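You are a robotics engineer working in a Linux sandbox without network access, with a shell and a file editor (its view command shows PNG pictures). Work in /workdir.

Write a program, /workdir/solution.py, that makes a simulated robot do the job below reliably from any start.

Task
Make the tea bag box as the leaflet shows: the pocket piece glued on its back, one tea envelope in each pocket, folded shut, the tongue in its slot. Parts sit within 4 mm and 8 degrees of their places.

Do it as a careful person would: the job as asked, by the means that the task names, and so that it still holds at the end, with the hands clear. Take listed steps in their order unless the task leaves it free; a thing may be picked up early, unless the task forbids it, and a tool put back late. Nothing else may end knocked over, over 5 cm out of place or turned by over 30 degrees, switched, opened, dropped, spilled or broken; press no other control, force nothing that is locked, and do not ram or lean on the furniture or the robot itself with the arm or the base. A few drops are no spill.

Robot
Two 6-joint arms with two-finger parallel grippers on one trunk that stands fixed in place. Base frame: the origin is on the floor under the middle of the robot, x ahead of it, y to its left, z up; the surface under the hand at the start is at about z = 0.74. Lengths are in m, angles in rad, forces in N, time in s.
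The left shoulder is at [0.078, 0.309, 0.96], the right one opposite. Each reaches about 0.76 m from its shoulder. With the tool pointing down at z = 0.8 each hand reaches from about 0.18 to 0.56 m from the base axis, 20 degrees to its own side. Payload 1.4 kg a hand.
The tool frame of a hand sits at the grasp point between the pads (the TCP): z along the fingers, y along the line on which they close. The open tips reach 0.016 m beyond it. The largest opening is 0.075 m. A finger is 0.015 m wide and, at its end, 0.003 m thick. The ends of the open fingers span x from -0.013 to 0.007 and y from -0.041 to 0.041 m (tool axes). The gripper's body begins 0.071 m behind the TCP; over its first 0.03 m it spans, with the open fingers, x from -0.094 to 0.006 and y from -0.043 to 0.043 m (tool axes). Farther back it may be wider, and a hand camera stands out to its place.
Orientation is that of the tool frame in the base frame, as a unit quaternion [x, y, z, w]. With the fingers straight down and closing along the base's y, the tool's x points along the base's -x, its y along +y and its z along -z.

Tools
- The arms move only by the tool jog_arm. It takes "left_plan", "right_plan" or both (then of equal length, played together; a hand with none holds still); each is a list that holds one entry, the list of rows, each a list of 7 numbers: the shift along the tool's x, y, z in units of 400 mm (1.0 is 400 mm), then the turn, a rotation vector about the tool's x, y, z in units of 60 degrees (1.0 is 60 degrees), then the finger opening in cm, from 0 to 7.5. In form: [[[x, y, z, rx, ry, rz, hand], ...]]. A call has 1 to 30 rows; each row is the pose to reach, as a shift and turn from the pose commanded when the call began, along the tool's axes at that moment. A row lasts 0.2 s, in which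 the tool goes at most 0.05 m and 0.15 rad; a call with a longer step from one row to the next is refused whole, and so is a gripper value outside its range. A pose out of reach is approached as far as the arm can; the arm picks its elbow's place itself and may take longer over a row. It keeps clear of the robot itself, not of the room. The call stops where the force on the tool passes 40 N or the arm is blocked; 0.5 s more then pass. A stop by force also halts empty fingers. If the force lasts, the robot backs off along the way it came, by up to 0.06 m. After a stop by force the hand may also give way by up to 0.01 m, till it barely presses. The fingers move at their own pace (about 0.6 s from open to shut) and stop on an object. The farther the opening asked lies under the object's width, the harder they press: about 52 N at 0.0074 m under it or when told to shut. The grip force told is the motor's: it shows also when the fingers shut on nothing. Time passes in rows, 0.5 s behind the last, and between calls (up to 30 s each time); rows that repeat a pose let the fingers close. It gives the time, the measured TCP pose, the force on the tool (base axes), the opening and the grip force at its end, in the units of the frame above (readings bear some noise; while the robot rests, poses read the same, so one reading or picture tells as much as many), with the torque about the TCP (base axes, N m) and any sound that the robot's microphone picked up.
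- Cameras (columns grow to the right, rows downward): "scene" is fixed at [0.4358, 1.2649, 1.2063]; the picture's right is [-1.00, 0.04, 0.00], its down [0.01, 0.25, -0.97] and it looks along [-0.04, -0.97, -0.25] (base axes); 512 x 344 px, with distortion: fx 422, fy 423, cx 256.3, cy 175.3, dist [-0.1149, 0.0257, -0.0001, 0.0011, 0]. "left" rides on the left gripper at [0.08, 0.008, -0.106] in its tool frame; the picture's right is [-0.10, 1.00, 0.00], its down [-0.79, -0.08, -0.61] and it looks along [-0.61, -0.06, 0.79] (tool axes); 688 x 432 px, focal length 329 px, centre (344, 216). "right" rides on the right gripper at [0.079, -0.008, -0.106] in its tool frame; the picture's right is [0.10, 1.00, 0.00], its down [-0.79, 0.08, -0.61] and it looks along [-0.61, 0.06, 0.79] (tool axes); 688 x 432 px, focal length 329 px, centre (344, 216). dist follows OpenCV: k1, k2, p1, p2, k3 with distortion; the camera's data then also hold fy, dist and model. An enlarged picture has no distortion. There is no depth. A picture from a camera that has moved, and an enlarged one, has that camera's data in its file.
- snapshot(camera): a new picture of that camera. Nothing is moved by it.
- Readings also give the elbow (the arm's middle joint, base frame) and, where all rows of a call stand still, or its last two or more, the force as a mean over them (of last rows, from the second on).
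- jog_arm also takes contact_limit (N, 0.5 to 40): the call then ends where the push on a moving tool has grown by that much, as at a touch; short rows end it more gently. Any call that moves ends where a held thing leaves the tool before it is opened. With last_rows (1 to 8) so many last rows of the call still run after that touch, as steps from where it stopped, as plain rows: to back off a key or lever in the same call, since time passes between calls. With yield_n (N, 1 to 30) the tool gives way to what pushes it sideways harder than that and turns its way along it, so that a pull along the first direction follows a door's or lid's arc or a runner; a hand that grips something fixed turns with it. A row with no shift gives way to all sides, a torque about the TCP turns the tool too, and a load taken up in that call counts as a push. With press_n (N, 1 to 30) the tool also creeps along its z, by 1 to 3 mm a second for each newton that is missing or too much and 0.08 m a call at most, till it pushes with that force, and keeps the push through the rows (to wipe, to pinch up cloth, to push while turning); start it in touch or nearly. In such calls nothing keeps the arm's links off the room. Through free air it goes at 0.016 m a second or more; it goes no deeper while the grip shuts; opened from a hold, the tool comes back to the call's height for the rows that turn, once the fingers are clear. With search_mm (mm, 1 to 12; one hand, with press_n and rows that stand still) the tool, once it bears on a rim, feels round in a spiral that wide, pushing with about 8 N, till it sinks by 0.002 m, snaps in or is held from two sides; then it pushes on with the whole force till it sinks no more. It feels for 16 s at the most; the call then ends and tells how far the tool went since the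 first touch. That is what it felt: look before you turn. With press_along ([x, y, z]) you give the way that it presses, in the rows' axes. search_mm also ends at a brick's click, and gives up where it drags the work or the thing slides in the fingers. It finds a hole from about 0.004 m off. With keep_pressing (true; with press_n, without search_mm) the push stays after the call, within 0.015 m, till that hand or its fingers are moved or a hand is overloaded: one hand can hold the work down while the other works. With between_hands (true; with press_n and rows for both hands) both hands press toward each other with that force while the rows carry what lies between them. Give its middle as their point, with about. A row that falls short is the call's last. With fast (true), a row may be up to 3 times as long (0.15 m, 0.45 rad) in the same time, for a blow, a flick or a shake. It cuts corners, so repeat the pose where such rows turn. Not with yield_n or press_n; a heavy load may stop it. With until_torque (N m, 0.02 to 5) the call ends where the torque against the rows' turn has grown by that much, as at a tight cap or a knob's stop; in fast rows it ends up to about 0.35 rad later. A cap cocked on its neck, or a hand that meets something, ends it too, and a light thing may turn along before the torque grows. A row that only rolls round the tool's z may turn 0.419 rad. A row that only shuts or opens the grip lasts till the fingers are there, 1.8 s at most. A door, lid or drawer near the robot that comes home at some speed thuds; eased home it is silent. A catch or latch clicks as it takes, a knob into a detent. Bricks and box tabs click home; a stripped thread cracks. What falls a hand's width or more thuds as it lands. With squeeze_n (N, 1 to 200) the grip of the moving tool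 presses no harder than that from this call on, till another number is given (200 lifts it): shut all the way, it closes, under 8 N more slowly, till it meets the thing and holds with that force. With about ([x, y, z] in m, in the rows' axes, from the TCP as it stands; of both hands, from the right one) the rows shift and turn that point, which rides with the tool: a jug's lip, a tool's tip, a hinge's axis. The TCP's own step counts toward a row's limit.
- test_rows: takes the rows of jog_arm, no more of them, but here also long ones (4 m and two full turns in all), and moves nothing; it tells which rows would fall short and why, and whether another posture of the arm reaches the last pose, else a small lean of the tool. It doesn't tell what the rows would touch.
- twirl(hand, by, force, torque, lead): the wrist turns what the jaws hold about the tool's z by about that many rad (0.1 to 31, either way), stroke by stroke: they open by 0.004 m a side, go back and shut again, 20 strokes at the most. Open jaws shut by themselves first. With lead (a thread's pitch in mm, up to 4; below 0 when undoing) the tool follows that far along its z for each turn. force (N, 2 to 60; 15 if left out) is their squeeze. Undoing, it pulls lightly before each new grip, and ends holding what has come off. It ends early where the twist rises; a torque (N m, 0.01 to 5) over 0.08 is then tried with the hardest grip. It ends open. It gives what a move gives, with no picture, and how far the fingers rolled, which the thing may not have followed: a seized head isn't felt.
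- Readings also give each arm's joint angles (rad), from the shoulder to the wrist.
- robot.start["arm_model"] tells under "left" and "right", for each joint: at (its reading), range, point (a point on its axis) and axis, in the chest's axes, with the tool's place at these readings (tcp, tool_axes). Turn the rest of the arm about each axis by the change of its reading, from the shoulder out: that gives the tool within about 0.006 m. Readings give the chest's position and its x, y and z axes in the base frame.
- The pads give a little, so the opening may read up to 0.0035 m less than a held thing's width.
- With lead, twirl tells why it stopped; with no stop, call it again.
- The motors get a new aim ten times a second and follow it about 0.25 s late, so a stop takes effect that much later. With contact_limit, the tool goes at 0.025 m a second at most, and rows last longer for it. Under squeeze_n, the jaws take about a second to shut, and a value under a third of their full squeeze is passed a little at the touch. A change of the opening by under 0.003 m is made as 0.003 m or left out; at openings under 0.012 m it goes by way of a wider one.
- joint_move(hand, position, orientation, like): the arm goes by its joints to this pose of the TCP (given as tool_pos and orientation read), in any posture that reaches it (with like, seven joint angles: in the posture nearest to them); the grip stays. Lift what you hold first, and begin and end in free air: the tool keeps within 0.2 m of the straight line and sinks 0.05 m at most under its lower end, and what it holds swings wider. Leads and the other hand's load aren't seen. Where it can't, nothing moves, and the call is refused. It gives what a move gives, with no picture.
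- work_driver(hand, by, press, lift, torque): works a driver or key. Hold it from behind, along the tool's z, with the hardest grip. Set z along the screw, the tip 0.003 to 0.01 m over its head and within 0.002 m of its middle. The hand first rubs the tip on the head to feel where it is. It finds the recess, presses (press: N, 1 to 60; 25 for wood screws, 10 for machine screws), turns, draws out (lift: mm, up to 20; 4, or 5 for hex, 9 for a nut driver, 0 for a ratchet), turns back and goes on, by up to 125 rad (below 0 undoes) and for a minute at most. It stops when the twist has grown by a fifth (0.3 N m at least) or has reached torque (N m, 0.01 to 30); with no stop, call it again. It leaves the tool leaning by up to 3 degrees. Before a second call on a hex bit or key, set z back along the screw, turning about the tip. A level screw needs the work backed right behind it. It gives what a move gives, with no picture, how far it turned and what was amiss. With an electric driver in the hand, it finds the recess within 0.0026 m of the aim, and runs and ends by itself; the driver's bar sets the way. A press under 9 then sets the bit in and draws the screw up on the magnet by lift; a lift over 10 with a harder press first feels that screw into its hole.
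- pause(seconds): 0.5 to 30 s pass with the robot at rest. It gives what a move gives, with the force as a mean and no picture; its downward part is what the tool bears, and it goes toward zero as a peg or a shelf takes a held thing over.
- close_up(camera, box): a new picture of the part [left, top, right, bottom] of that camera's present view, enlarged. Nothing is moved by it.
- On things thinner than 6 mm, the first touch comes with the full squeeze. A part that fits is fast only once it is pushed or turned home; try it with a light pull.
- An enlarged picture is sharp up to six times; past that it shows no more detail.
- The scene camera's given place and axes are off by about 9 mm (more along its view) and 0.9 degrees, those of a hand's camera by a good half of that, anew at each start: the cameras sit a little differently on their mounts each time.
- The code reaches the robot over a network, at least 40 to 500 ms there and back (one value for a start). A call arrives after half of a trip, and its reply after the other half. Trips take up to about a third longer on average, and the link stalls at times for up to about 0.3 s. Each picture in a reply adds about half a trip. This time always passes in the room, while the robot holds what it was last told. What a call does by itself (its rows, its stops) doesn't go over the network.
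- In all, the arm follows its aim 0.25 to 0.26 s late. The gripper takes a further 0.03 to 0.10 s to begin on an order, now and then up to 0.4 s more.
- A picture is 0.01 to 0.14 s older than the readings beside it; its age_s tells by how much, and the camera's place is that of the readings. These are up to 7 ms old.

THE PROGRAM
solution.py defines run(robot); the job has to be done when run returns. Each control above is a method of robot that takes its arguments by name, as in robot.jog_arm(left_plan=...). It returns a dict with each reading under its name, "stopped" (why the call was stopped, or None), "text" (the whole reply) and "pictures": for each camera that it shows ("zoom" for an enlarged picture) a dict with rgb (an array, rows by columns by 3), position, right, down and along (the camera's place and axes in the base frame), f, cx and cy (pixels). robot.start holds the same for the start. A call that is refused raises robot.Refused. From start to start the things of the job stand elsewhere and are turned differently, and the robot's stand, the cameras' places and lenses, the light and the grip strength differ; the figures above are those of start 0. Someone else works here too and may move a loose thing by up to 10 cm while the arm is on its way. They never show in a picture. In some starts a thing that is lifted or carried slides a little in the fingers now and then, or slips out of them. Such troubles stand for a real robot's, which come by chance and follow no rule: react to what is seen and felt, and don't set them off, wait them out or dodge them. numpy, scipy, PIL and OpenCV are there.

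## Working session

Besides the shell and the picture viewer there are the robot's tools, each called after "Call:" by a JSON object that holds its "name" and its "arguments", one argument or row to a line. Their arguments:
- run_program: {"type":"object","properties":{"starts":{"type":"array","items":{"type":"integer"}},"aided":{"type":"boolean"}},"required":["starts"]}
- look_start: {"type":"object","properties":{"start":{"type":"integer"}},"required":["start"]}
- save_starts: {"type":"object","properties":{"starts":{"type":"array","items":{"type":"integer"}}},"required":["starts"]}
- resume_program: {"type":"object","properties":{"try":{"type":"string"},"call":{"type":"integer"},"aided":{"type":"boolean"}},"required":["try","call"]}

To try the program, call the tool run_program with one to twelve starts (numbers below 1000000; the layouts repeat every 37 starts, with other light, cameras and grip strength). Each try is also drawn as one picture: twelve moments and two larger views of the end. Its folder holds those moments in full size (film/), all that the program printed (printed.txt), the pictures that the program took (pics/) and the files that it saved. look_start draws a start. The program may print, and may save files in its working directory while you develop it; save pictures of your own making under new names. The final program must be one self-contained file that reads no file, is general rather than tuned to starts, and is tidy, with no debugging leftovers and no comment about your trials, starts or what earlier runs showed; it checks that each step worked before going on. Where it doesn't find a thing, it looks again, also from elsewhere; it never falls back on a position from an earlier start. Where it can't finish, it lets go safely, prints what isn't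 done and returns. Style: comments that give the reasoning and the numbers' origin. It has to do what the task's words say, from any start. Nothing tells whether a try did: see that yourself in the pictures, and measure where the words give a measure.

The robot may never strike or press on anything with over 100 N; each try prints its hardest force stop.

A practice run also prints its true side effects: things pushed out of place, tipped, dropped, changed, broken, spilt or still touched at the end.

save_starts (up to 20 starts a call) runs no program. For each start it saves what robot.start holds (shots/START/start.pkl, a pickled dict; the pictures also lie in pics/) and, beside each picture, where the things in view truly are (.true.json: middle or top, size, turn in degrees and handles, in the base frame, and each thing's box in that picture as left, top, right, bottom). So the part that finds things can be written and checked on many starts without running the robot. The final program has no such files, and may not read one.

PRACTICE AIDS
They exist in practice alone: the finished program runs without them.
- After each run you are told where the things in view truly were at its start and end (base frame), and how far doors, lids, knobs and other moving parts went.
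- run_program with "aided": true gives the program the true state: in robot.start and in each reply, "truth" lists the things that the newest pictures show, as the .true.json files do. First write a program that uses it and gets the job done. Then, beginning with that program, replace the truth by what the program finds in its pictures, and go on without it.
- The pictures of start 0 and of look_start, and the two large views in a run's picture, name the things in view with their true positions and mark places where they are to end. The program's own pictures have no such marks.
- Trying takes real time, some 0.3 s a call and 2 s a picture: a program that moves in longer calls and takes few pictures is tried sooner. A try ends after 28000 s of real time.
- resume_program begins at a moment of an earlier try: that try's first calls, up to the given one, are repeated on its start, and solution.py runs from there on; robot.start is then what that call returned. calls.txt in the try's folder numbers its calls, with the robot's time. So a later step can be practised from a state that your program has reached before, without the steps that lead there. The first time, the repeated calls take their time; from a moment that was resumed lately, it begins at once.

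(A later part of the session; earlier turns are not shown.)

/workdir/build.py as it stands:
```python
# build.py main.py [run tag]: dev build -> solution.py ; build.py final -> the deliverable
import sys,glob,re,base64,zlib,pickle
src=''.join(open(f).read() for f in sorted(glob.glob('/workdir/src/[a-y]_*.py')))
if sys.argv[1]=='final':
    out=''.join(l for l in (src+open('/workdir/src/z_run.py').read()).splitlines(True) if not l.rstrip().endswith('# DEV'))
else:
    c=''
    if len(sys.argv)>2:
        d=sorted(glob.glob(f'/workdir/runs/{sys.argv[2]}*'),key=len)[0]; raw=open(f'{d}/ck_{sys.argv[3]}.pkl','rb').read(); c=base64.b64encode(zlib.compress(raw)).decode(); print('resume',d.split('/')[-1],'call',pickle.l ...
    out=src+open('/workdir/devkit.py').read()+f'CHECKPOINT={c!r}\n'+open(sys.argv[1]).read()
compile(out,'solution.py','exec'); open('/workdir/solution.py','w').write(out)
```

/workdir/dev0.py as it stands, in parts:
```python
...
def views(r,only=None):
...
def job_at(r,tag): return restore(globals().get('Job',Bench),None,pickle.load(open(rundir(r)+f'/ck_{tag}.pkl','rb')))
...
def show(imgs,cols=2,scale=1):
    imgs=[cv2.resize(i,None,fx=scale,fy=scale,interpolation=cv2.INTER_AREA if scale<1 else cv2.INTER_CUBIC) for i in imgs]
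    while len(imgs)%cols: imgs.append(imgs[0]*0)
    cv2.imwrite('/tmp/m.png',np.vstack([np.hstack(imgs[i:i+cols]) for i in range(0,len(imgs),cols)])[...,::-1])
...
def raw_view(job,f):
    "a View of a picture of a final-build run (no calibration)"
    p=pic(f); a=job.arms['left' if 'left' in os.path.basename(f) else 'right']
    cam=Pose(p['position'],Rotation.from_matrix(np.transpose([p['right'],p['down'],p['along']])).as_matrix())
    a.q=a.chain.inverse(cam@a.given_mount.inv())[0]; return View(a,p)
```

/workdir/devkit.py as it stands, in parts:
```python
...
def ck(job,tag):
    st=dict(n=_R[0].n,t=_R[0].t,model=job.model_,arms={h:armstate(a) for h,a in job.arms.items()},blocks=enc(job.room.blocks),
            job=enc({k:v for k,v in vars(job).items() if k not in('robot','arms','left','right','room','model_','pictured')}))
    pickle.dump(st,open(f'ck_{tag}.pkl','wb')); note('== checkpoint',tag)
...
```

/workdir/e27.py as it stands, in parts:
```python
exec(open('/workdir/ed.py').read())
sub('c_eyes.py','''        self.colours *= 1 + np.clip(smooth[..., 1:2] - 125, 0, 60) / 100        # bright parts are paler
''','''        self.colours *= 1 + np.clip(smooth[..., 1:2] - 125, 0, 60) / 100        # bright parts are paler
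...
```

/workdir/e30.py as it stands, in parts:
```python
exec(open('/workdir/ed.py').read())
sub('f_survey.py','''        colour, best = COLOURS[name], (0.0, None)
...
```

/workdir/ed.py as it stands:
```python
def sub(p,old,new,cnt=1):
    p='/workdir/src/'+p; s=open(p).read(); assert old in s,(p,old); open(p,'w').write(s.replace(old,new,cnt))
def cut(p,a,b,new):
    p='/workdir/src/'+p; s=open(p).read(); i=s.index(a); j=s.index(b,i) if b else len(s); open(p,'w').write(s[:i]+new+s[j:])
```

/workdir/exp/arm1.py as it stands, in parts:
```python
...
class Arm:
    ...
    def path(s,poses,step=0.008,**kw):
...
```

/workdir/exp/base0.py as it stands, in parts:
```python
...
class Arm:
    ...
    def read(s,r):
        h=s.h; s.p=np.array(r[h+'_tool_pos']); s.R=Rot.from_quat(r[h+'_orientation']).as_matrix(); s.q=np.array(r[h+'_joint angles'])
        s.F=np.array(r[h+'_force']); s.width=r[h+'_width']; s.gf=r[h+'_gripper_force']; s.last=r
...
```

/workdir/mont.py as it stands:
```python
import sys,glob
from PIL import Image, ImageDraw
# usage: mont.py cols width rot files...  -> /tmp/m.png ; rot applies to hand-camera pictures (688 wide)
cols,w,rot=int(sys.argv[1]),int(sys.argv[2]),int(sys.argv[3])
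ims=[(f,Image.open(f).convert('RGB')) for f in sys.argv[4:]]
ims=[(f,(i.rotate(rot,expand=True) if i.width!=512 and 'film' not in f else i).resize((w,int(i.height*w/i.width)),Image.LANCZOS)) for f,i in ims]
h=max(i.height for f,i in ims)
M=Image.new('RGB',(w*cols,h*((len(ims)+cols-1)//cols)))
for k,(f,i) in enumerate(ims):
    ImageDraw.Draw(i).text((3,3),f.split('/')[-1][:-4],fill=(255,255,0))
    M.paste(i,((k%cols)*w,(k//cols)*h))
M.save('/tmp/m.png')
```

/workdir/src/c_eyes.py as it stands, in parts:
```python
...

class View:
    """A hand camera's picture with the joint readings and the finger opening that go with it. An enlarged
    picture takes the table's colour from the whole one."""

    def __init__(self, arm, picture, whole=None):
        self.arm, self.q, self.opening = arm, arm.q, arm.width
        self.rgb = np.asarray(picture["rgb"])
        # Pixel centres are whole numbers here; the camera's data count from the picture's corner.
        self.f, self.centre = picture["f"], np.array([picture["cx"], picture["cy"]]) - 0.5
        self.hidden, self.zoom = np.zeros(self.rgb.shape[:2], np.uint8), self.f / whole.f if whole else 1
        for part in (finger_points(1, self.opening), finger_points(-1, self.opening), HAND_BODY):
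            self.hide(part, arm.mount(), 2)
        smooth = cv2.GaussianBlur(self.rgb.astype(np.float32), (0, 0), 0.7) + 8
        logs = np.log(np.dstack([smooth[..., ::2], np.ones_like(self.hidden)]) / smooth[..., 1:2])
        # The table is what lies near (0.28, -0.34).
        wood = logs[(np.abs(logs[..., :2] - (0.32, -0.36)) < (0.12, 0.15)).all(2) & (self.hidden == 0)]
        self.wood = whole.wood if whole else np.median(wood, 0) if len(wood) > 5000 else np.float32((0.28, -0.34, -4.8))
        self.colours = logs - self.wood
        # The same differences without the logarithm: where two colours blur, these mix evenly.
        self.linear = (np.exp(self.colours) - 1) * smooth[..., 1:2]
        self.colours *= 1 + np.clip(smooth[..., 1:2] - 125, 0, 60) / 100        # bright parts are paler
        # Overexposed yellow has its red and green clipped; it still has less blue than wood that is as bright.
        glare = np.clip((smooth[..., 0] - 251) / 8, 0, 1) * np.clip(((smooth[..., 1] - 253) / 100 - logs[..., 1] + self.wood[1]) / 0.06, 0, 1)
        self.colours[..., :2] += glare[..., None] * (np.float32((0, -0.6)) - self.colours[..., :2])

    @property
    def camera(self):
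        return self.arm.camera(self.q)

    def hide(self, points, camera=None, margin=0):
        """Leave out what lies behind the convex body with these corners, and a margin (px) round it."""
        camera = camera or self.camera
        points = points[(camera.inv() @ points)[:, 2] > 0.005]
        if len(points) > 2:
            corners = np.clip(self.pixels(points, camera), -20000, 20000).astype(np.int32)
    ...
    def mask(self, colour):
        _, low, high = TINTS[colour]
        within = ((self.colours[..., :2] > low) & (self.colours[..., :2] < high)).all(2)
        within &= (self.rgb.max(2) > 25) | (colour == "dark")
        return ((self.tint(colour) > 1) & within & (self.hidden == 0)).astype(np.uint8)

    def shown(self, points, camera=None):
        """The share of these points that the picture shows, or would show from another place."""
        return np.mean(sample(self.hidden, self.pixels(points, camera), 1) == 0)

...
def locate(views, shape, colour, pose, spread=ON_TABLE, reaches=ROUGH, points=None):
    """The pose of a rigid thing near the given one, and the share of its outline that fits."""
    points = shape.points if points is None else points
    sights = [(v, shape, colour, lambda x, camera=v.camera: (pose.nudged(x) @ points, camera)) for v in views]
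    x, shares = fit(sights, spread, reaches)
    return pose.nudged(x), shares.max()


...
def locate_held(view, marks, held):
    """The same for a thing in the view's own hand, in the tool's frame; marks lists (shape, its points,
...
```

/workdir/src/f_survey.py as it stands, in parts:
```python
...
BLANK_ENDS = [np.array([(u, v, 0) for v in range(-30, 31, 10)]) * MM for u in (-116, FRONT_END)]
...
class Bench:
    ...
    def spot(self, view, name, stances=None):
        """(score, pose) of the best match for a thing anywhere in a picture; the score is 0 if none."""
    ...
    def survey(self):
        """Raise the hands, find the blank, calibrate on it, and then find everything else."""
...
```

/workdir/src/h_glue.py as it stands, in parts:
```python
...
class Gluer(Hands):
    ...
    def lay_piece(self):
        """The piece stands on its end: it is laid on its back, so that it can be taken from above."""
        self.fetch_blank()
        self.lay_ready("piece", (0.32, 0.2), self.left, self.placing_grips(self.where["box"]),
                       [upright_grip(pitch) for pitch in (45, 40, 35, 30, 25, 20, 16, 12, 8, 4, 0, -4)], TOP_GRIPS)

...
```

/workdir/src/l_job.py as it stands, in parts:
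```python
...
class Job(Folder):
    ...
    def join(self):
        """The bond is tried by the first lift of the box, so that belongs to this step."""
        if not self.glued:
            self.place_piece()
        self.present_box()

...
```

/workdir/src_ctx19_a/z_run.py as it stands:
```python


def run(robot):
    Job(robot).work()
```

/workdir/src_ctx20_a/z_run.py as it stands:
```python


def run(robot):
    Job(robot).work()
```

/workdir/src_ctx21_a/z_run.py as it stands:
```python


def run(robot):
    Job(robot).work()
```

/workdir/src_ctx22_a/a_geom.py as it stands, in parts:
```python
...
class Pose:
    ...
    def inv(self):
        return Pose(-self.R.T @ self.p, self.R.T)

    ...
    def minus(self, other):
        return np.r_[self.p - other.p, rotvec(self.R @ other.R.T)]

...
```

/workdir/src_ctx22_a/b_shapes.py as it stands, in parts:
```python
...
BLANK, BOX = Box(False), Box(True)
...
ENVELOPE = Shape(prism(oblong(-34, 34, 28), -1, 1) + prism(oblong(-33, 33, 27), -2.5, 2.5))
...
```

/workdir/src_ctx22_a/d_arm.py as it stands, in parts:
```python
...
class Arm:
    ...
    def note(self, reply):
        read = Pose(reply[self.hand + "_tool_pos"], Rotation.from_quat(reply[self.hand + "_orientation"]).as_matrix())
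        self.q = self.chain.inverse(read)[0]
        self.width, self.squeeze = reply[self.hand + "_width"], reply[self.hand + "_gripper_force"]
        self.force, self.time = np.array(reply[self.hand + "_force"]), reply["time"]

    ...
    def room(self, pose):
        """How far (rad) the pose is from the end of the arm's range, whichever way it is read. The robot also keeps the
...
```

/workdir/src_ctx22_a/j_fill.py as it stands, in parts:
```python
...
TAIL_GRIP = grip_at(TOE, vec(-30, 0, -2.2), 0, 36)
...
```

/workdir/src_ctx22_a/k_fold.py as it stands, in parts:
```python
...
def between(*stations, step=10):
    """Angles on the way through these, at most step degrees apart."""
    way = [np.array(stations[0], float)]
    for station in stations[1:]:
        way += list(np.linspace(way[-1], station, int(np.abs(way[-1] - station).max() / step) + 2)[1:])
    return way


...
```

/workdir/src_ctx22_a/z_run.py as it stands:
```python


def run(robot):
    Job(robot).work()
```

View /tmp/m.png

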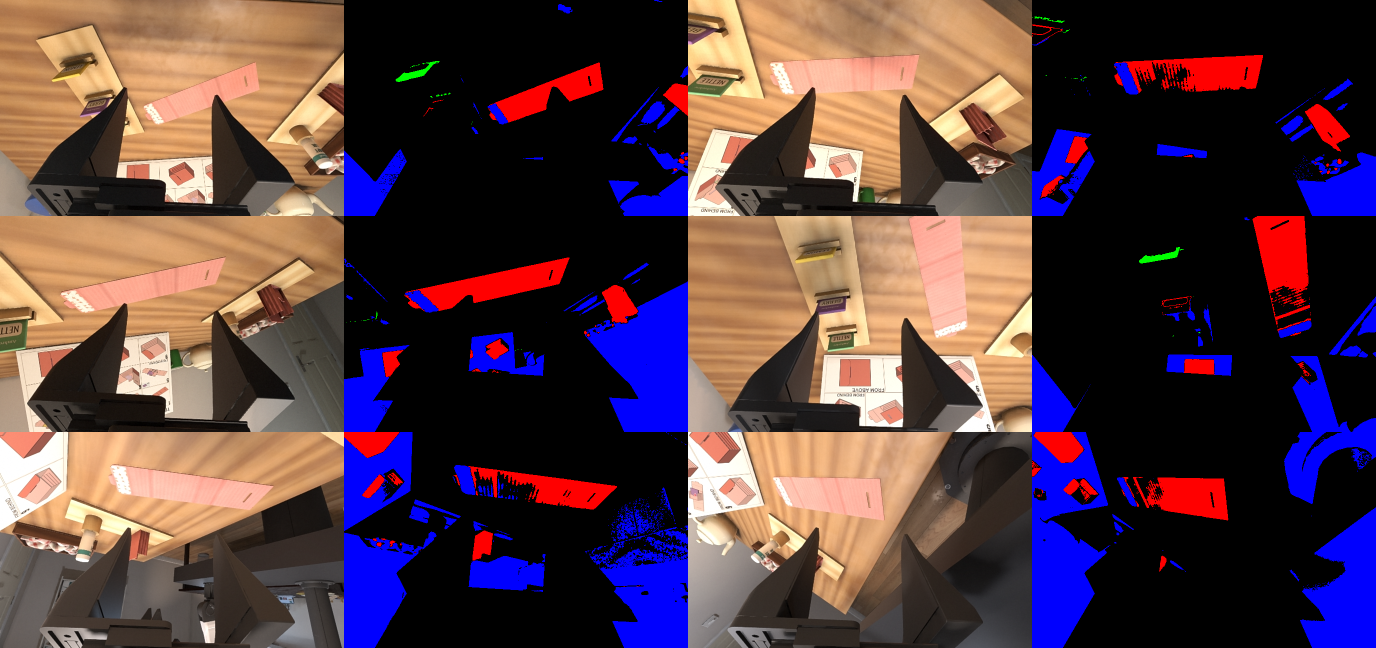

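```bash
cd /workdir && cat > t1.py <<'E'
exec(open('/workdir/dev0.py').read())
job=job_at('132_start116','s1'); job.room.blocks.pop('far side')
ims=[]
for r in ('133_start34',):
    fs=sorted(f for f in glob.glob(f'/workdir/runs/{r}/pics/[01][0-9][0-9]_*.png') if '000_' not in f)[:36]
    out=[]
    for i,f in enumerate(fs):
        v=raw_view(job,f); s,p=job.spot(v,'box'); sh=e=0
        if p is not None: p,sh=locate([v],BLANK,'card',p,(0.02,0.02,0.02,0.05,0.05,0.1)); e=min(v.shown(p @ end) for end in BLANK_ENDS)
        out.append(f'{os.path.basename(f)[:5]} {s:.2f}/{sh:.2f}/{e:.1f}/{p.yaw if p else 0:.0f}')
        if s<0.5 and len(ims)<8: ims+=[v.rgb,np.dstack([v.mask('card'),v.mask('yellow'),v.mask('white')])*255]
    print(r,out)
show(ims,4,0.5)
v=raw_view(job,'/workdir/runs/133_start153/pics/027_right.png')
for x in range(180,380,25): print(v.rgb[125,x],v.colours[125,x,:2].round(2),end=' | ')
E
python3 t1.py
```

```text
133_start34 ['006_l 0.88/0.94/1.0/120', '010_r 0.99/0.99/1.0/118', '013_r 0.99/0.99/1.0/118', '018_r 0.97/0.97/1.0/118', '022_r 0.57/1.00/1.0/118', '025_r 1.00/1.00/1.0/118', '030_r 0.99/0.99/1.0/118', '035_r 1.00/1.00/1.0/118', '040_r 1.00/1.00/1.0/118', '044_r 0.85/0.99/0.9/118', '047_r 1.00/1.00/1.0/118', '051_r 1.00/1.00/1.0/118', '056_r 0.99/0.99/1.0/118', '061_r 0.99/0.99/1.0/118', '065_r 1.00/1.00/1.0/118', '069_l 0.00/0.00/0.0/0', '074_l 0.00/0.00/0.0/0', '080_l 0.99/0.99/1.0/120', '086_l 0.00/0.00/0.0/0', '090_l 0.99/0.99/1.0/120', '093_l 0.00/0.00/0.0/0', '098_l 0.84/0.84/0.9/119', '103_l 0.00/0.00/0.0/0', '108_l 0.99/0.99/1.0/119', '113_l 0.50/0.59/0.3/119', '119_l 0.99/0.99/0.9/120', '123_l 1.00/1.00/0.7/120', '127_l 0.59/0.70/0.6/120', '132_l 0.47/0.72/1.0/120', '135_l 0.00/0.00/0.0/0', '140_l 1.00/1.00/1.0/120', '144_l 0.00/0.00/0.0/0',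 '161_l 0.84/0.91/1.0/120', '166_r 1.00/1.00/1.0/118', '169_r 0.99/0.98/1.0/118', '173_r 1.00/0.99/1.0/118']
[243 179 127] [0.02 0.01] | [255 199 181] [-0.06  0.36] | [252 192 174] [-0.04  0.36] | [255 198 178] [-0.05  0.35] | [254 180 162] [0.08 0.35] | [255 171 154] [0.16 0.34] | [255 184 166] [0.06 0.35] | [255 182 164] [0.08 0.35] | 
```

View /tmp/m.png

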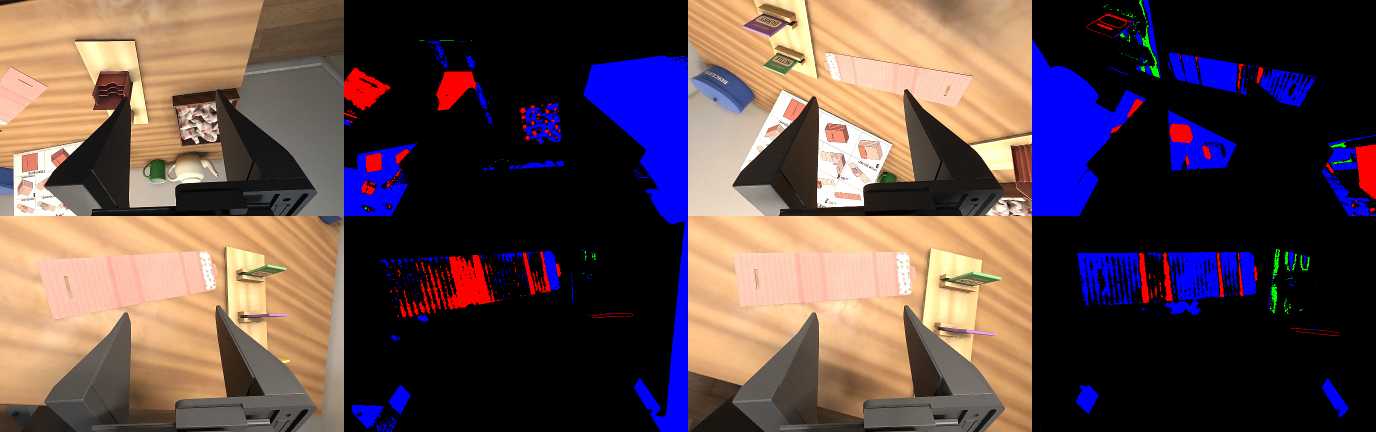

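```bash
cd /workdir && cat > t1.py <<'E'
exec(open('/workdir/dev0.py').read())
job=job_at('132_start116','s1'); job.room.blocks.pop('far side')
for f,polys in (('133_start34/pics/093_left.png',dict(card=(120,80,340,150),wood=(50,20,400,50),sheen=(270,170,330,190),board=(470,200,520,230),lining=(432,80,445,130))),
                ('133_start34/pics/074_left.png',dict(card=(340,140,500,160),wood=(300,20,600,90),board=(190,80,230,110))),
                ('133_start34/pics/086_left.png',dict(card=(120,95,380,140),wood=(50,20,400,50),board=(465,150,510,185)))):
    v=raw_view(job,'/workdir/runs/'+f); s=cv2.GaussianBlur(v.rgb.astype(np.float32),(0,0),0.7)
    c1=np.log((s[...,2]+8)/(s[...,1]+8))-v.wood[1]
    print(f,v.wood)
    for n,(a,b,c,d) in polys.items():
        P=lambda x:np.percentile(x[b:d,a:c],[2,50,98])
        print('  ',n,'R',P(s[...,0]).round(),'G',P(s[...,1]).round(),'B',P(s[...,2]).round(),'c1',P(c1).round(2))
E
python3 t1.py
```

```text
133_start34/pics/093_left.png [ 0.27 -0.34 -5.22]
   card R [248. 254. 255.] G [184. 205. 214.] B [161. 183. 191.] c1 [0.19 0.23 0.23]
   wood R [236. 254. 255.] G [178. 199. 221.] B [126. 143. 162.] c1 [-0.01  0.03  0.05]
   sheen R [251. 254. 255.] G [202. 225. 239.] B [161. 178. 192.] c1 [0.08 0.12 0.14]
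   board R [ 69. 253. 255.] G [ 46. 220. 254.] B [ 48. 157. 190.] c1 [-0.13  0.03  0.58]
   lining R [229. 253. 255.] G [191. 251. 255.] B [153. 245. 255.] c1 [0.13 0.31 0.34]
133_start34/pics/074_left.png [ 0.26 -0.35 -5.22]
   card R [252. 254. 255.] G [189. 210. 221.] B [167. 187. 197.] c1 [0.23 0.24 0.24]
   wood R [153. 234. 255.] G [118. 182. 211.] B [ 88. 133. 155.] c1 [-0.02  0.06  0.12]
   board R [126. 253. 255.] G [ 87. 225. 255.] B [ 46. 159. 201.] c1 [-0.22  0.01  0.12]
133_start34/pics/086_left.png [ 0.27 -0.34 -5.19]
   card R [251. 254. 255.] G [178. 198. 206.] B [156. 176. 183.] c1 [0.22 0.23 0.24]
   wood R [227. 251. 255.] G [165. 192. 213.] B [110. 137. 156.] c1 [-0.05  0.03  0.06]
   board R [250. 254. 255.] G [204. 231. 249.] B [139. 166. 185.] c1 [-0.02  0.03  0.06]
```

```bash
cd /workdir && cat > e31.py <<'E'
exec(open('/workdir/ed.py').read())
cut('c_eyes.py','''        self.colours = logs - self.wood
''','''    @property
    def camera(self):''','''        self.colours = logs - self.wood
        # In strong light red is clipped first. Short of white, it is given back: what blue shows to be card gets card's.
        (red, blue), green, clipped = self.colours.transpose(2, 0, 1)[:2], smooth[..., 1] - 8, ramp(smooth[..., 0] - 8, 243, 251)
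        red += clipped * ramp(green, 236, 224) * np.maximum(0.14 * ramp(blue, 0.12, 0.2) - red, 0)
        # Then green is clipped too, and yellow differs from a bright board only by less blue. In the hand it faces the light.
        yellow = clipped * ramp(np.minimum((green - 245) / 100, 0.1 if len(arm.load) else 0) - blue, 0, 0.06)
        # The same differences without the logarithm: where two colours blur, these mix evenly.
        self.linear = (np.exp(self.colours) - 1) * smooth[..., 1:2]
        self.colours *= 1 + np.clip(smooth[..., 1:2] - 125, 0, 60) / 100        # bright parts are paler
        self.colours[..., :2] += yellow[..., None] * (np.float32((0, -0.6)) - self.colours[..., :2])

''')
sub('c_eyes.py','''class View:
''','''def ramp(values, start, end):
    """0 up to start, 1 from end on, and rising evenly in between."""
    return np.clip((values - start) / (end - start), 0, 1)


class View:
''')
E
python3 e31.py; cat > t1.py <<'E'
exec(open('/workdir/dev0.py').read())
job=job_at('132_start116','s1'); job.room.blocks.pop('far side')
ims=[]
for r in ('133_start34','133_start153'):
    fs=sorted(f for f in glob.glob(f'/workdir/runs/{r}/pics/[01][0-9][0-9]_*.png') if '000_' not in f)[:32]
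    out=[]
    for i,f in enumerate(fs):
        v=raw_view(job,f); s,p=job.spot(v,'box'); sh=e=0
        if p is not None: p,sh=locate([v],BLANK,'card',p,(0.02,0.02,0.02,0.05,0.05,0.1))
        out.append(f'{s:.2f}/{sh:.2f}')
        if (r,i) in(('133_start34',16),('133_start34',20),('133_start153',5),('133_start153',7),('133_start153',10),('133_start153',11)): ims+=[v.rgb,np.dstack([v.mask('card'),v.mask('yellow'),v.mask('white')])*255]
    print(r,' '.join(out))
show(ims,4,0.5)
keep=pickle.load(open('/tmp/yk.pkl','rb')); o=[]
for r,k in keep:
    v=views(r,[k])[k]; p,s=locate_held(v,[(ENVELOPE,ENVELOPE.points,'yellow')],TAIL_GRIP.inv()); o.append((s,np.degrees(np.linalg.norm(p.minus(TAIL_GRIP.inv())[3:]))))
print(np.min(o,0),np.max(o,0))
E
python3 t1.py
```

```text
133_start34 0.98/0.98 0.99/0.99 0.98/0.97 0.99/0.99 0.00/0.00 0.99/1.00 0.99/0.99 1.00/1.00 1.00/0.99 0.85/0.98 0.99/0.99 1.00/1.00 0.98/0.98 1.00/1.00 1.00/1.00 0.62/0.97 0.99/0.99 0.99/0.99 0.99/0.99 0.99/0.99 0.98/0.98 0.94/0.94 0.99/0.99 0.99/0.99 0.99/0.99 0.99/0.99 1.00/1.00 0.87/0.99 1.00/1.00 0.99/0.99 1.00/1.00 0.98/0.98
133_start153 0.99/0.99 0.99/0.99 0.99/0.99 1.00/1.00 0.98/0.98 0.64/0.69 0.65/0.92 0.99/0.99 0.66/0.85 0.99/0.99 0.99/0.99 0.98/0.99 0.00/0.00 1.00/1.00 0.72/0.87 1.00/1.00 0.00/0.00 0.92/0.97 0.99/0.99 0.00/0.00 0.99/0.99 1.00/1.00 0.99/0.99 0.64/0.70 0.66/0.93 0.99/0.99 0.66/0.90 0.97/0.98 0.99/0.99 0.95/0.94 0.00/0.00 0.99/0.99
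[0.79 0.21] [0.97 1.41]
```

View /tmp/m.png

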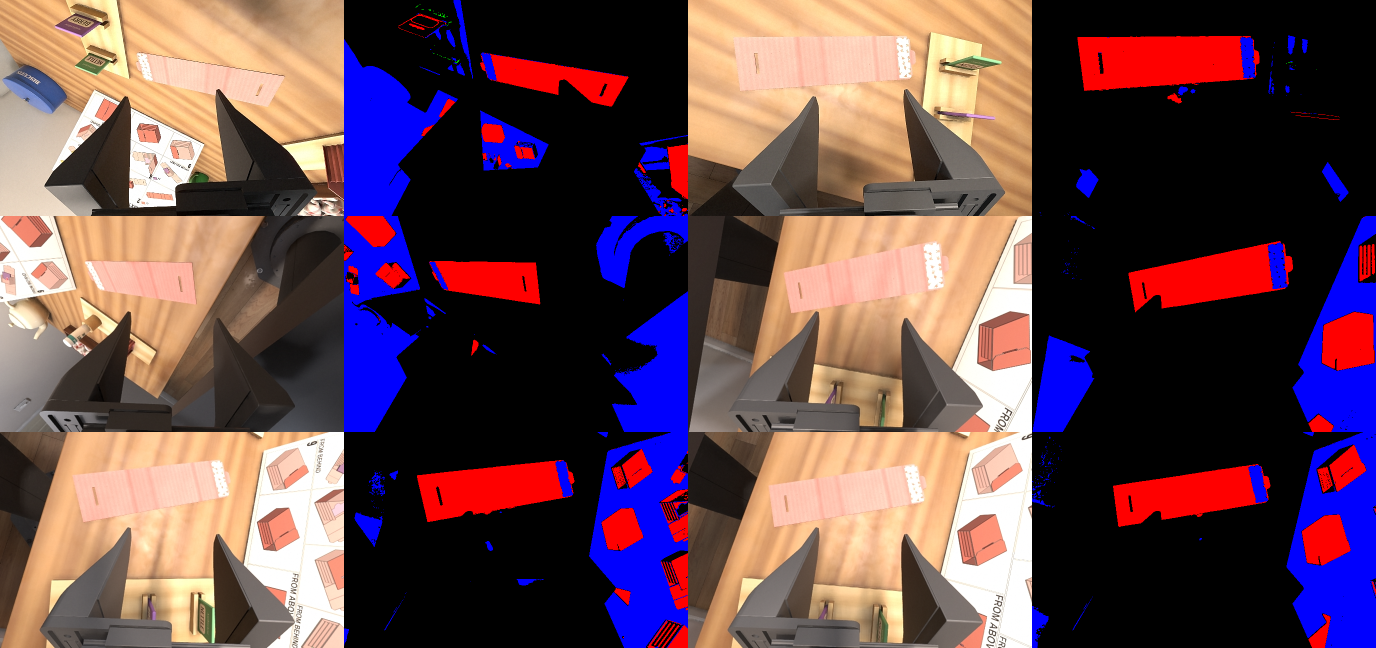

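```bash
cd /workdir && ls runs/133_start32/pics/*.png | xargs -n1 basename | awk -F_ '$1>255 && $1<420' | tr '\n' ' '; echo; ls runs/133_start33/pics/*.png | xargs -n1 basename | awk -F_ '$1>120 && $1<260' | tr '\n' ' '; sed -n '/^def match_piece/,/^def not_amid/p' src/c_eyes.py
```

```text
258_left.png 264_left.png 268_left.png 271_left.png 275_left.png 291_left.png 310_left.png 324_left.png 343_left.png 346_left.png 350_left.png 359_left.png 373_left.png 374_zoom.png 377_left.png 380_left.png 381_zoom.png 384_right.png 385_zoom.png 386_zoom.png 387_zoom.png 398_right.png 404_left.png 410_left.png 414_left.png 
123_left.png 126_left.png 131_right.png 136_left.png 146_left.png 168_left.png 172_left.png 178_left.png 182_left.png 188_left.png 196_left.png 209_left.png 214_left.png 226_left.png 230_left.png 234_right.png 241_left.png 245_left.png 253_left.png def match_piece(view, bare, place, ranges):
    """Before the blank, the piece shows only by the sharp steps in brightness at its edges; shadows are softer.
    Finds the x within +-ranges at which place(x), the piece's points, has the most such steps along its edges,
    and their mean sharpness (0 to 1). The pleats' long edges are easily taken for each other, so they count
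    for less, and edges against the table, in the view bare that leaves out the blank, for much more."""
    points = place(0 * ranges)
    ends, share = visible_edges(view, PIECE, points)
    pixels, tangents = view.pixels(along(points, ends, share)), np.diff(view.pixels(points)[ends], axis=1)[:, 0]
    tangents /= np.linalg.norm(tangents, axis=1, keepdims=True)
    normals = tangents[:, ::-1] * (1, -1)
    line = pixels[:, None] + np.arange(-160, 161)[:, None] / 4 * normals[:, None]       # 40 px each way, in quarters

    def slope(image, blur):
        rows = [map_coordinates(image, (line + t * tangents[:, None]).T[::-1], order=1, mode="nearest").T for t in (-1.5, 0, 1.5)]
        return 4 * np.abs(gaussian_filter1d(np.mean(rows, 0), 4 * blur, axis=1, order=1))

    brightness = np.log(view.rgb.sum(2) + 24.0)
    sharp = np.maximum(slope(brightness, 1) - slope(brightness, 3), 0) * (sample(view.hidden, line, 1) == 0)
    sharp /= sharp + 0.02
    outer = slope(np.clip(view.tint("card"), 0.5, 1.5), 1.5) * (sample(bare.hidden, line, 1) == 0)
    worth = sharp * (1 + 32 * outer) * np.where(np.ptp(PIECE.points[ends, 0], axis=1) > 0.05, 0.4, 1)[:, None]
    shifts = np.array([np.sum((view.pixels(along(place(x), ends, share)) - pixels) * normals, 1) for x in np.diag(ranges)])

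    def mean(values, tries):
        return values[np.arange(len(line)), np.clip(np.round(4 * tries @ shifts).astype(int) + 160, 0, 320)].mean(1)

    best, rng = np.zeros((1, len(ranges))), np.random.default_rng(0)
    for width, count in ((1, 12000), (0.3, 3000), (0.1, 2000), (0.03, 1000)):
        tries = np.r_[best, rng.choice(best, count) + rng.uniform(-width, width, (count, len(ranges)))]
        best = tries[np.argsort(-mean(worth, tries))[:count // 100]]
    return best[0] * ranges, mean(sharp, best[:1])[0]


def unmoved(before, view, region):
    """Whether the fine shading inside a region matches best at the same height in both pictures."""
    logs = [np.log(v.rgb[..., 0].astype(np.float32) + 8) for v in (before, view)]
    a, b = (np.tanh(10 * (cv2.GaussianBlur(g, (0, 0), 1) - cv2.GaussianBlur(g, (0, 0), 3))) for g in logs)
    region = cv2.erode(region & (1 - view.hidden), np.ones((7, 7), np.uint8)) > 0
    match = [np.corrcoef(a[region], np.roll(b, k, 0)[region])[0, 1] for k in range(-8, 9)]
    note("  unmoved", np.argmax(match) - 8, max(match))  # DEV
    return abs(np.argmax(match) - 8) <= 1 and max(match) > 0.5


def not_amid(mask, paper):
```

```bash
cd /workdir && P=runs/133_start32/pics; Q=runs/133_start33/pics; python3 mont.py 4 350 0 $P/384_right.png $P/385_zoom.png $P/386_zoom.png $P/387_zoom.png $Q/131_right.png $Q/136_left.png $Q/146_left.png $Q/168_left.png $Q/172_left.png $Q/178_left.png $Q/182_left.png $Q/188_left.png; sed -n '120,175p' runs/133_start33/calls.txt | awk '{printf "%s %s %s; ", $1,$2,$4}'; head -c 600 runs/133_start33/calls.txt
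```

```text
120 172.6 jog_arm; 121 173.7 pause; 122 173.8 snapshot; 123 174.9 jog_arm; 124 175.8 jog_arm; 125 176.8 jog_arm; 126 177.8 jog_arm; 127 178.8 jog_arm; 128 179.8 jog_arm; 129 181.5 jog_arm; 130 182.5 jog_arm; 131 183.6 pause; 132 184.6 pause; 133 185.8 jog_arm; 134 187.6 jog_arm; 135 188.7 pause; 136 189.7 jog_arm; 137 191.5 jog_arm; 138 192.3 jog_arm; 139 193.2 jog_arm; 140 195.4 jog_arm; 141 196.5 pause; 142 196.6 snapshot; 143 198.1 jog_arm; 144 199.2 pause; 145 199.2 snapshot; 146 202.2 jog_arm; 147 203.1 jog_arm; 148 204.0 jog_arm; 149 205.8 jog_arm; 150 206.9 pause; 151 207.0 snapshot; 152 207.9 jog_arm; 153 209.0 pause; 154 209.0 snapshot; 155 210.2 jog_arm; 156 211.1 jog_arm; 157 211.9 jog_arm; 158 212.7 jog_arm; 159 213.8 pause; 160 213.8 snapshot; 161 214.8 jog_arm; 162 215.6 jog_arm; 163 216.3 jog_arm; 164 217.1 jog_arm; 165 217.9 jog_arm; 166 218.7 jog_arm; 167 219.8 pause; 168 219.8 snapshot; 169 220.9 jog_arm; 170 221.9 jog_arm; 171 222.9 jog_arm; 172 223.9 jog_arm; 173 224.9 jog_arm; 174 225.9 jog_arm; 175 226.8 jog_arm; 1 0.8 s jog_arm
2 1.6 s jog_arm
3 2.8 s jog_arm
4 3.9 s pause
5 4.0 s snapshot
6 6.4 s jog_arm
7 7.5 s pause
8 7.5 s snapshot
9 13.0 s jog_arm
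10 14.1 s pause
11 15.2 s pause
12 15.2 s snapshot
13 18.9 s jog_arm
14 20.0 s pause
15 20.1 s snapshot
16 25.9 s jog_arm
17 27.0 s pause
18 27.1 s snapshot
19 34.3 s jog_arm
20 35.4 s pause
21 36.5 s pause
22 37.5 s pause
23 37.6 s snapshot
24 44.7 s jog_arm
25 45.7 s pause
26 46.8 s pause
27 46.9 s snapshot
28 50.9 s jog_arm
29 51.9 s pause
30 53.0 s pause
31 53.1 s snapshot
32 56.8 s jog_arm
33 57.8 s pause
34 58.9 s pause
35 59.0 s snapshot
36 65.0 
```

View /tmp/m.png

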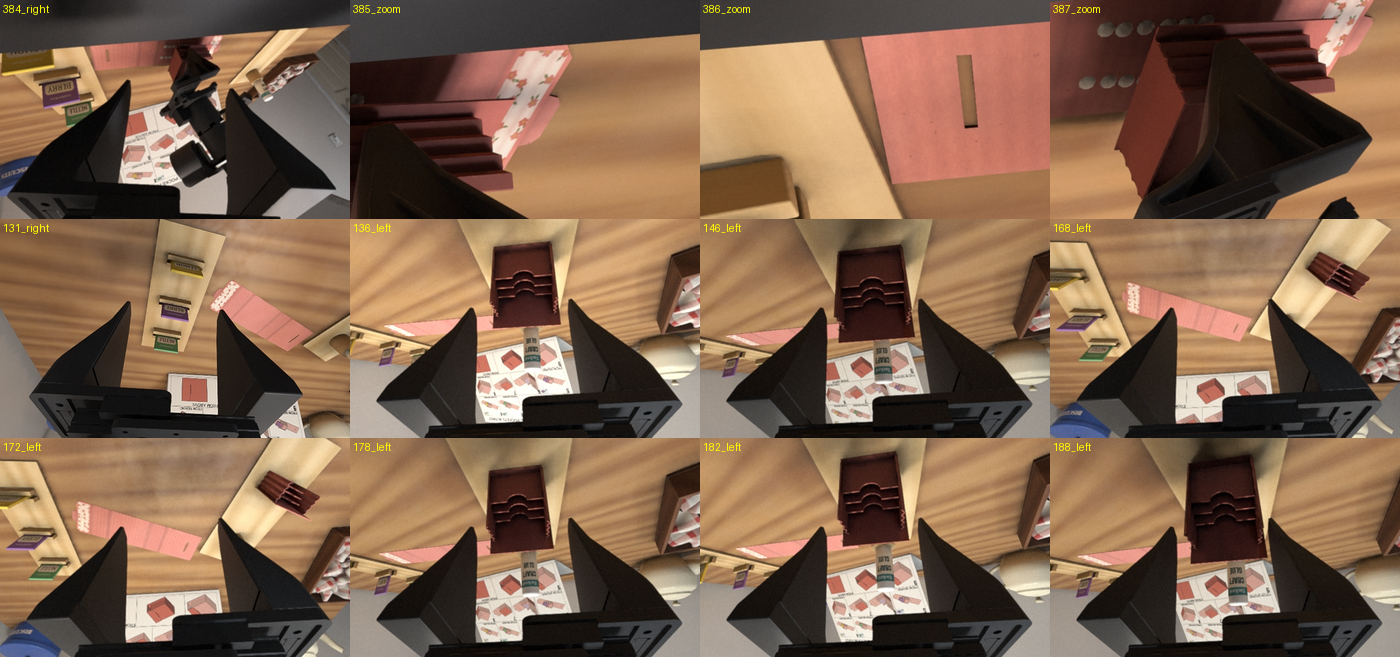

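```bash
cd /workdir && cat m1.py; cat > m3.py <<'E'
def run(robot):
    def main(robot):
        job = Job(robot)
        job.survey(); ck(job, "s1")
        try: job.lay_piece()
        except Trouble as t: note("TROUBLE", t)
    dev(robot, main)
E
sed -n '/    def fingers/,/    def look/p' src/d_arm.py; cat devkit.py | grep -n "^def \|^class "
```

```text
def main(job):
    job.work()
    def fingers(self, cm, **options):
        """Set the opening and wait until the fingers have stopped."""
        self.opening = cm
        for _ in range(8):
            before = self.width
            self.play([self.command] * 2, **options)
            if abs(self.width - before) < 0.0003 if self.squeeze > 1.5 else abs(self.width - cm / 100) < 0.0012:
                break

    def rest(self):
        """The arm creeps on for a second or so after a move: wait until it stands."""
        for _ in range(6):
            before = self.q
            self.note(self.robot.pause(seconds=0.5))
            if np.abs(self.q - before).max() < 0.002:
                break

    def look(self):
6:def note(*a):
8:class Log:
19:def things():
21:def tr(*names):
24:def enc(o):
29:def dec(o):
34:def armstate(a): return enc({k:v for k,v in vars(a).items() if k not in('robot','chain')})
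35:def ck(job,tag):
39:def restore(cls,robot,st):
46:def _vi(s,arm,picture,whole=None):
49:def scene(tag,p,w=70):
55:def run(robot):
67:def topview(job,arm=None):
78:def edge(job,down=0):
86:def strip(job,down=0):
```

```bash
cd /workdir && cat > m3.py <<'E'
def main(job):
    job.survey(); ck(job, "s1")
    try: job.lay_piece()
    except Trouble as t: note("TROUBLE", t)
E
python3 build.py m3.py; for r in 132_start26 132_start24 132_start20 132_start58 132_start66; do echo $r; grep -E "shut on (piece|box)" runs/$r/out.txt | awk '{printf "%s/%s/%s ", $6,$7,$8} END{print ""}'; done
```

```text
132_start26
72/0.0719/0.2 68.8214/0.0686/2.9 65.1357/0.068/7.6 72/0.0706/0.1 67.5357/0.068/7.2 72/0.0709/0.0 67.85/0.0677/9.6 72/0.0716/0.3 68.5071/0.0683/4.3 64.6357/0.068/7.5 
132_start24
72/0.0722/0.0 69.15/0.0686/3.1 65.1071/0.0679/7.7 72/0.0722/0.0 69.15/0.0686/2.8 65.15/0.0679/8.4 72/0.0722/0.0 69.15/0.0686/2.6 65.1786/0.0679/7.9 72/0.0706/0.1 67.5357/0.0679/6.2 72/0.0722/0.0 69.15/0.0686/2.3 65.2214/0.0683/4.2 64.65/0.0683/3.9 64.6929/0.0683/4.1 64.6643/0.0683/4.3 72/0.0722/0.1 69.1357/0.0686/2.0 65.2643/0.0679/6.8 72/0.0722/0.1 69.1357/0.0686/2.7 65.1643/0.0679/5.9 
132_start20
72/0.0707/0.0 67.65/0.068/7.0 72/0.072/0.1 68.9357/0.0685/3.5 64.95/0.0678/9.5 72/0.072/0.1 68.9357/0.0685/2.7 65.0643/0.068/8.0 72/0.072/0.1 68.9357/0.0685/3.2 64.9929/0.0678/8.5 
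132_start58
72/0.0719/0.0 68.85/0.0691/0.1 66.0357/0.0682/5.8 72/0.0707/0.2 67.6214/0.0673/16.0 72/0.0719/0.1 68.8357/0.0685/3.3 64.9786/0.0679/8.0 72/0.0719/0.1 68.8357/0.0685/3.6 64.9357/0.0679/8.2 
132_start66
72/0.0719/0.0 68.85/0.0685/3.0 65.0214/0.0682/6.0 72/0.0719/0.0 68.85/0.0685/2.9 65.0357/0.0679/7.0 72/0.0719/0.0 68.85/0.0691/0.6 65.9643/0.0679/7.5 72/0.0719/0.1 68.8357/0.0688/3.3 65.2786/0.0682/6.9 
```

Call:
{"name": "run_program", "arguments": {
  "starts": [33],
  "aided": true
}}

```text
start 33: the program ran to its end; ended at 196 s after 138 calls; force stops 0; side effects: none; picture: runs/134_start33/film.png
truly, at the start (base frame, m): tea bag box middle [0.417, 0.05, 0.741], turned 156.0 degrees; pleated pocket piece middle [0.337, 0.365, 0.792], turned -117.0 degrees; tea envelope middle [0.487, -0.163, 0.782], turned -97.0 degrees; tea envelope middle [0.308, -0.142, 0.782], turned -97.0 degrees; tea envelope middle [0.397, -0.152, 0.782], turned -97.0 degrees; sachet board middle [0.397, -0.152, 0.753], turned -97.0 degrees; tea bag box tongue middle [0.367, -0.06, 0.741], turned to 0.0 degrees (shut 90.0, open 0.0); tea bag box flap middle [0.375, -0.042, 0.741], turned to 0.0 degrees (shut 90.0, open 0.0); tea bag box top middle [0.39, -0.01, 0.741], turned to 0.0 degrees (shut 90.0, open 0.0); tea bag box bottom middle [0.444, 0.109, 0.741], turned to 0.0 degrees (shut 90.0, open 0.0); craft glue middle [0.464, 0.299, 0.814], turned -117.0 degrees; tea bag box front middle [0.47, 0.167, 0.741], turned to 0.0 degrees (shut 90.0, open 0.0); glue board middle [0.388, 0.338, 0.765], turned -117.0 degrees
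truly, at the end (base frame, m): tea bag box middle [0.417, 0.05, 0.741], turned 156.0 degrees; pleated pocket piece middle [0.332, 0.2, 0.758], turned -180.0 degrees; tea envelope middle [0.487, -0.163, 0.782], turned -97.0 degrees; tea envelope middle [0.308, -0.142, 0.782], turned -97.0 degrees; tea envelope middle [0.397, -0.152, 0.782], turned -97.0 degrees; tea bag box bottom middle [0.444, 0.109, 0.741], turned to 0.0 degrees (shut 90.0, open 0.0); tea bag box front middle [0.47, 0.167, 0.741], turned to 0.0 degrees (shut 90.0, open 0.0); craft glue middle [0.464, 0.299, 0.814], turned -117.0 degrees; tea bag box top middle [0.39, -0.01, 0.741], turned to 0.0 degrees (shut 90.0, open 0.0); glue board middle [0.388, 0.338, 0.765], turned -117.0 degrees; tea bag box flap middle [0.375, -0.042, 0.741], turned to 0.0 degrees (shut 90.0, open 0.0); tea bag box tongue middle [0.367, -0.06, 0.741], turned to 0.0 degrees (shut 90.0, open 0.0); sachet board middle [0.397, -0.152, 0.753], turned -97.0 degrees; leaflet middle [0.75, 0.068, 0.873], turned -89.0 degrees
truly, parts that move: tea bag box tongue turns from 90 (shut) to 0 (open) degrees: 0 at the start, 0 to 0 on the way, 0 at the end; tea bag box flap turns from 90 (shut) to 0 (open) degrees: 0 at the start, 0 to 0 on the way, 0 at the end; tea bag box top turns from 90 (shut) to 0 (open) degrees: 0 at the start, 0 to 0 on the way, 0 at the end; tea bag box bottom turns from 90 (shut) to 0 (open) degrees: 0 at the start, 0 to 0 on the way, 0 at the end; tea bag box front turns from 90 (shut) to 0 (open) degrees: 0 at the start, 0 to 0 on the way, 0 at the end
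```

```bash
cd /workdir; grep -E "shut on|sight piece|held|lay " runs/134_start33/out.txt | cut -c1-160; echo; for f in runs/1[0-3][0-9]_start*/out.txt; do grep -hE "shut on (piece|box)" $f; done | awk '$8>10 || $7<0.066 {printf "%s/%s/%s ", $6,$7,$8}' | head -c 1500; echo; python3 - <<'E'
import json,glob,os
for r in ('133_start33','134_start33'):
    for f in sorted(glob.glob(f'/workdir/runs/{r}/pics/1[3-7]*_left.json')):
        c=json.load(open(f)); print(r,os.path.basename(f),[round(x,4) for x in c['position']])
E
ls runs/133_start33/film
```

```text
#115 t165   sight piece 0.9091 ([348.7 353.5 791.3] mm, [-111.4   27.4  111.9] deg) [ 0.38 -1.13 -0.04]
#120 t169   sight piece 0.9352 ([348.5 353.  791.1] mm, [-111.2   27.2  112.1] deg) [-0.23 -0.48 -0.14]
#125 t174   shut on piece 72 0.0721 0.0 [-0.1 -0.2 0.5]
#127 t176   shut on piece 69.05 0.0685 2.4 [0.6 0.6 2.1]
#129 t178   shut on piece 65.1071 0.0677 7.8 [-0.2 -0.7 1. ]
#130 t180   ease lay the piece down 1
#130 t180   lay ([327.  197.7 740. ] mm, [ 0.   0.  90.5] deg) 25
#133 t189   held piece 0.8313 ([-24.5  -0.4  32. ] mm, [-158.3    0.2  -85.4] deg) [-0.09 -0.37 0.33] [ 0.02 3.28 -0.18]
#138 t196   sight piece 0.9953 ([325.6 196.6 741.5] mm, [-0.1  0.2 89.7] deg) [-1.34 -1.09 1.46]

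0.0677/8.4/[-0.6 0.0677/9.2/[-0.9 0.0677/9.2/[-1.4 0.0677/9.9/[ 0.0677/11.1/[-0.8 0.0676/8.3/[-0.3 0.0676/8.5/[-1.2 0.0674/10.3/[ 0.0676/8.1/[-0.7 0.0674/10.8/[0.2 0.0675/8.3/[ 0.0675/8.7/[ 0.0675/8.3/[ 0.0667/7.1/[ 0.0679/9.0/[-1.1 0.0679/8.7/[-2. 0.0675/10.6/[-0.7 0.0679/8.7/[0.9 0.0677/8.1/[-1.3 0.0677/8.4/[0. 0.0677/8.2/[-2.2 0.0677/8.3/[-0.1 0.0676/7.0/[-0.3 0.0676/6.9/[2.5 0.0676/8.1/[1.8 0.0676/10.2/[-1.4 0.0676/10.4/[-0.3 0.0678/9.2/[-1. 0.0678/8.9/[ 0.0678/8.8/[-0.4 0.0678/10.2/[-1.3 0.0678/10.2/[-2.4 0.0678/8.7/[-0.6 0.0677/9.7/[-0.3 0.0677/9.7/[ 0.0675/12.1/[-0.9 0.0673/9.6/[-0.9 0.0677/8.8/[ 0.0677/8.9/[-1.6 0.0677/8.7/[-1.1 0.0744/6.3/[-0.4 0.071/11.7/[0.7 0.0675/8.7/[-1. 0.0677/8.6/[ 0.0675/8.1/[1.2 0.0675/8.1/[0.7 0.0675/8.1/[-1.6 0.0678/8.5/[-1.6 0.0672/10.6/[0.5 0.0675/8.2/[-0.5 0.0675/8.4/[-0.5 0.0679/9.1/[ 0.0676/9.1/[-0.2 0.0676/10.2/[0.7 0.0679/9.1/[1.5 0.0676/9.5/[-0.8 0.0679/8.5/[0.6 0.0679/8.5/[-1.1 0.0677/9.8/[ 0.0679/7.7/[-0.4 0.0676/8.0/[-0.7 0.0676/9.2/[ 0.0677/8.2/[-0.6 0.0677/8.5/[ 0.0677/9.9/[-0.4 0.0677/9.6/[ 0.0677/9.7/[0.5 0.0677/9.9/[-0.3 0.0678/7.5/[-0.6 0.0658/0.1/[ 0.0675/8.2/[-0.5 0.0675/8.0/[-0.6 0.0675/11.3/[-2.6 0.0678/7.7/[ 0.0676/8.3/[-0.8 0.0676/8.9/[-1.4 0.0674/8.5/[0. 0.0674/8.9/[-0.9 0.0674/7.5/[-0.4 0.0677/9.4/[-1.8 0.0679/9.4/[1.6 0.0684/3.7/[-0.9 0.0693/0.1/[0. 0.0679/8.8/[-1.5 0.0682/4.8/[ 0.0679/8.9/[-0.1 0.0679/8.3/[-0.1 0.0677/10.0/[ 0.0684/3.6/[ 0.0677/9.1/[-0.7 0.0684/3.7/[-0.5 0.0679/9.1/[-0.5 0.0676/8.9/[-0.3 0.0683/3
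133_start33 136_left.json [0.1893, 0.4515, 0.9137]
133_start33 146_left.json [0.2029, 0.4435, 0.8951]
133_start33 168_left.json [0.2064, 0.174, 1.0834]
133_start33 172_left.json [0.2064, 0.174, 1.0835]
133_start33 178_left.json [0.1944, 0.4524, 0.9107]
134_start33 137_left.json [0.1853, 0.4503, 0.9115]
134_start33 143_left.json [0.2016, 0.4424, 0.894]
134_start33 158_left.json [0.3339, 0.2059, 0.9629]
134_start33 163_left.json [0.3368, 0.1647, 0.9608]
00_0s.png
01_45s.png
02_70s.png
03_105s.png
04_135s.png
05_188s.png
06_237s.png
07_327s.png
08_404s.png
09_554s.png
10_649s.png
11_751s.png
```

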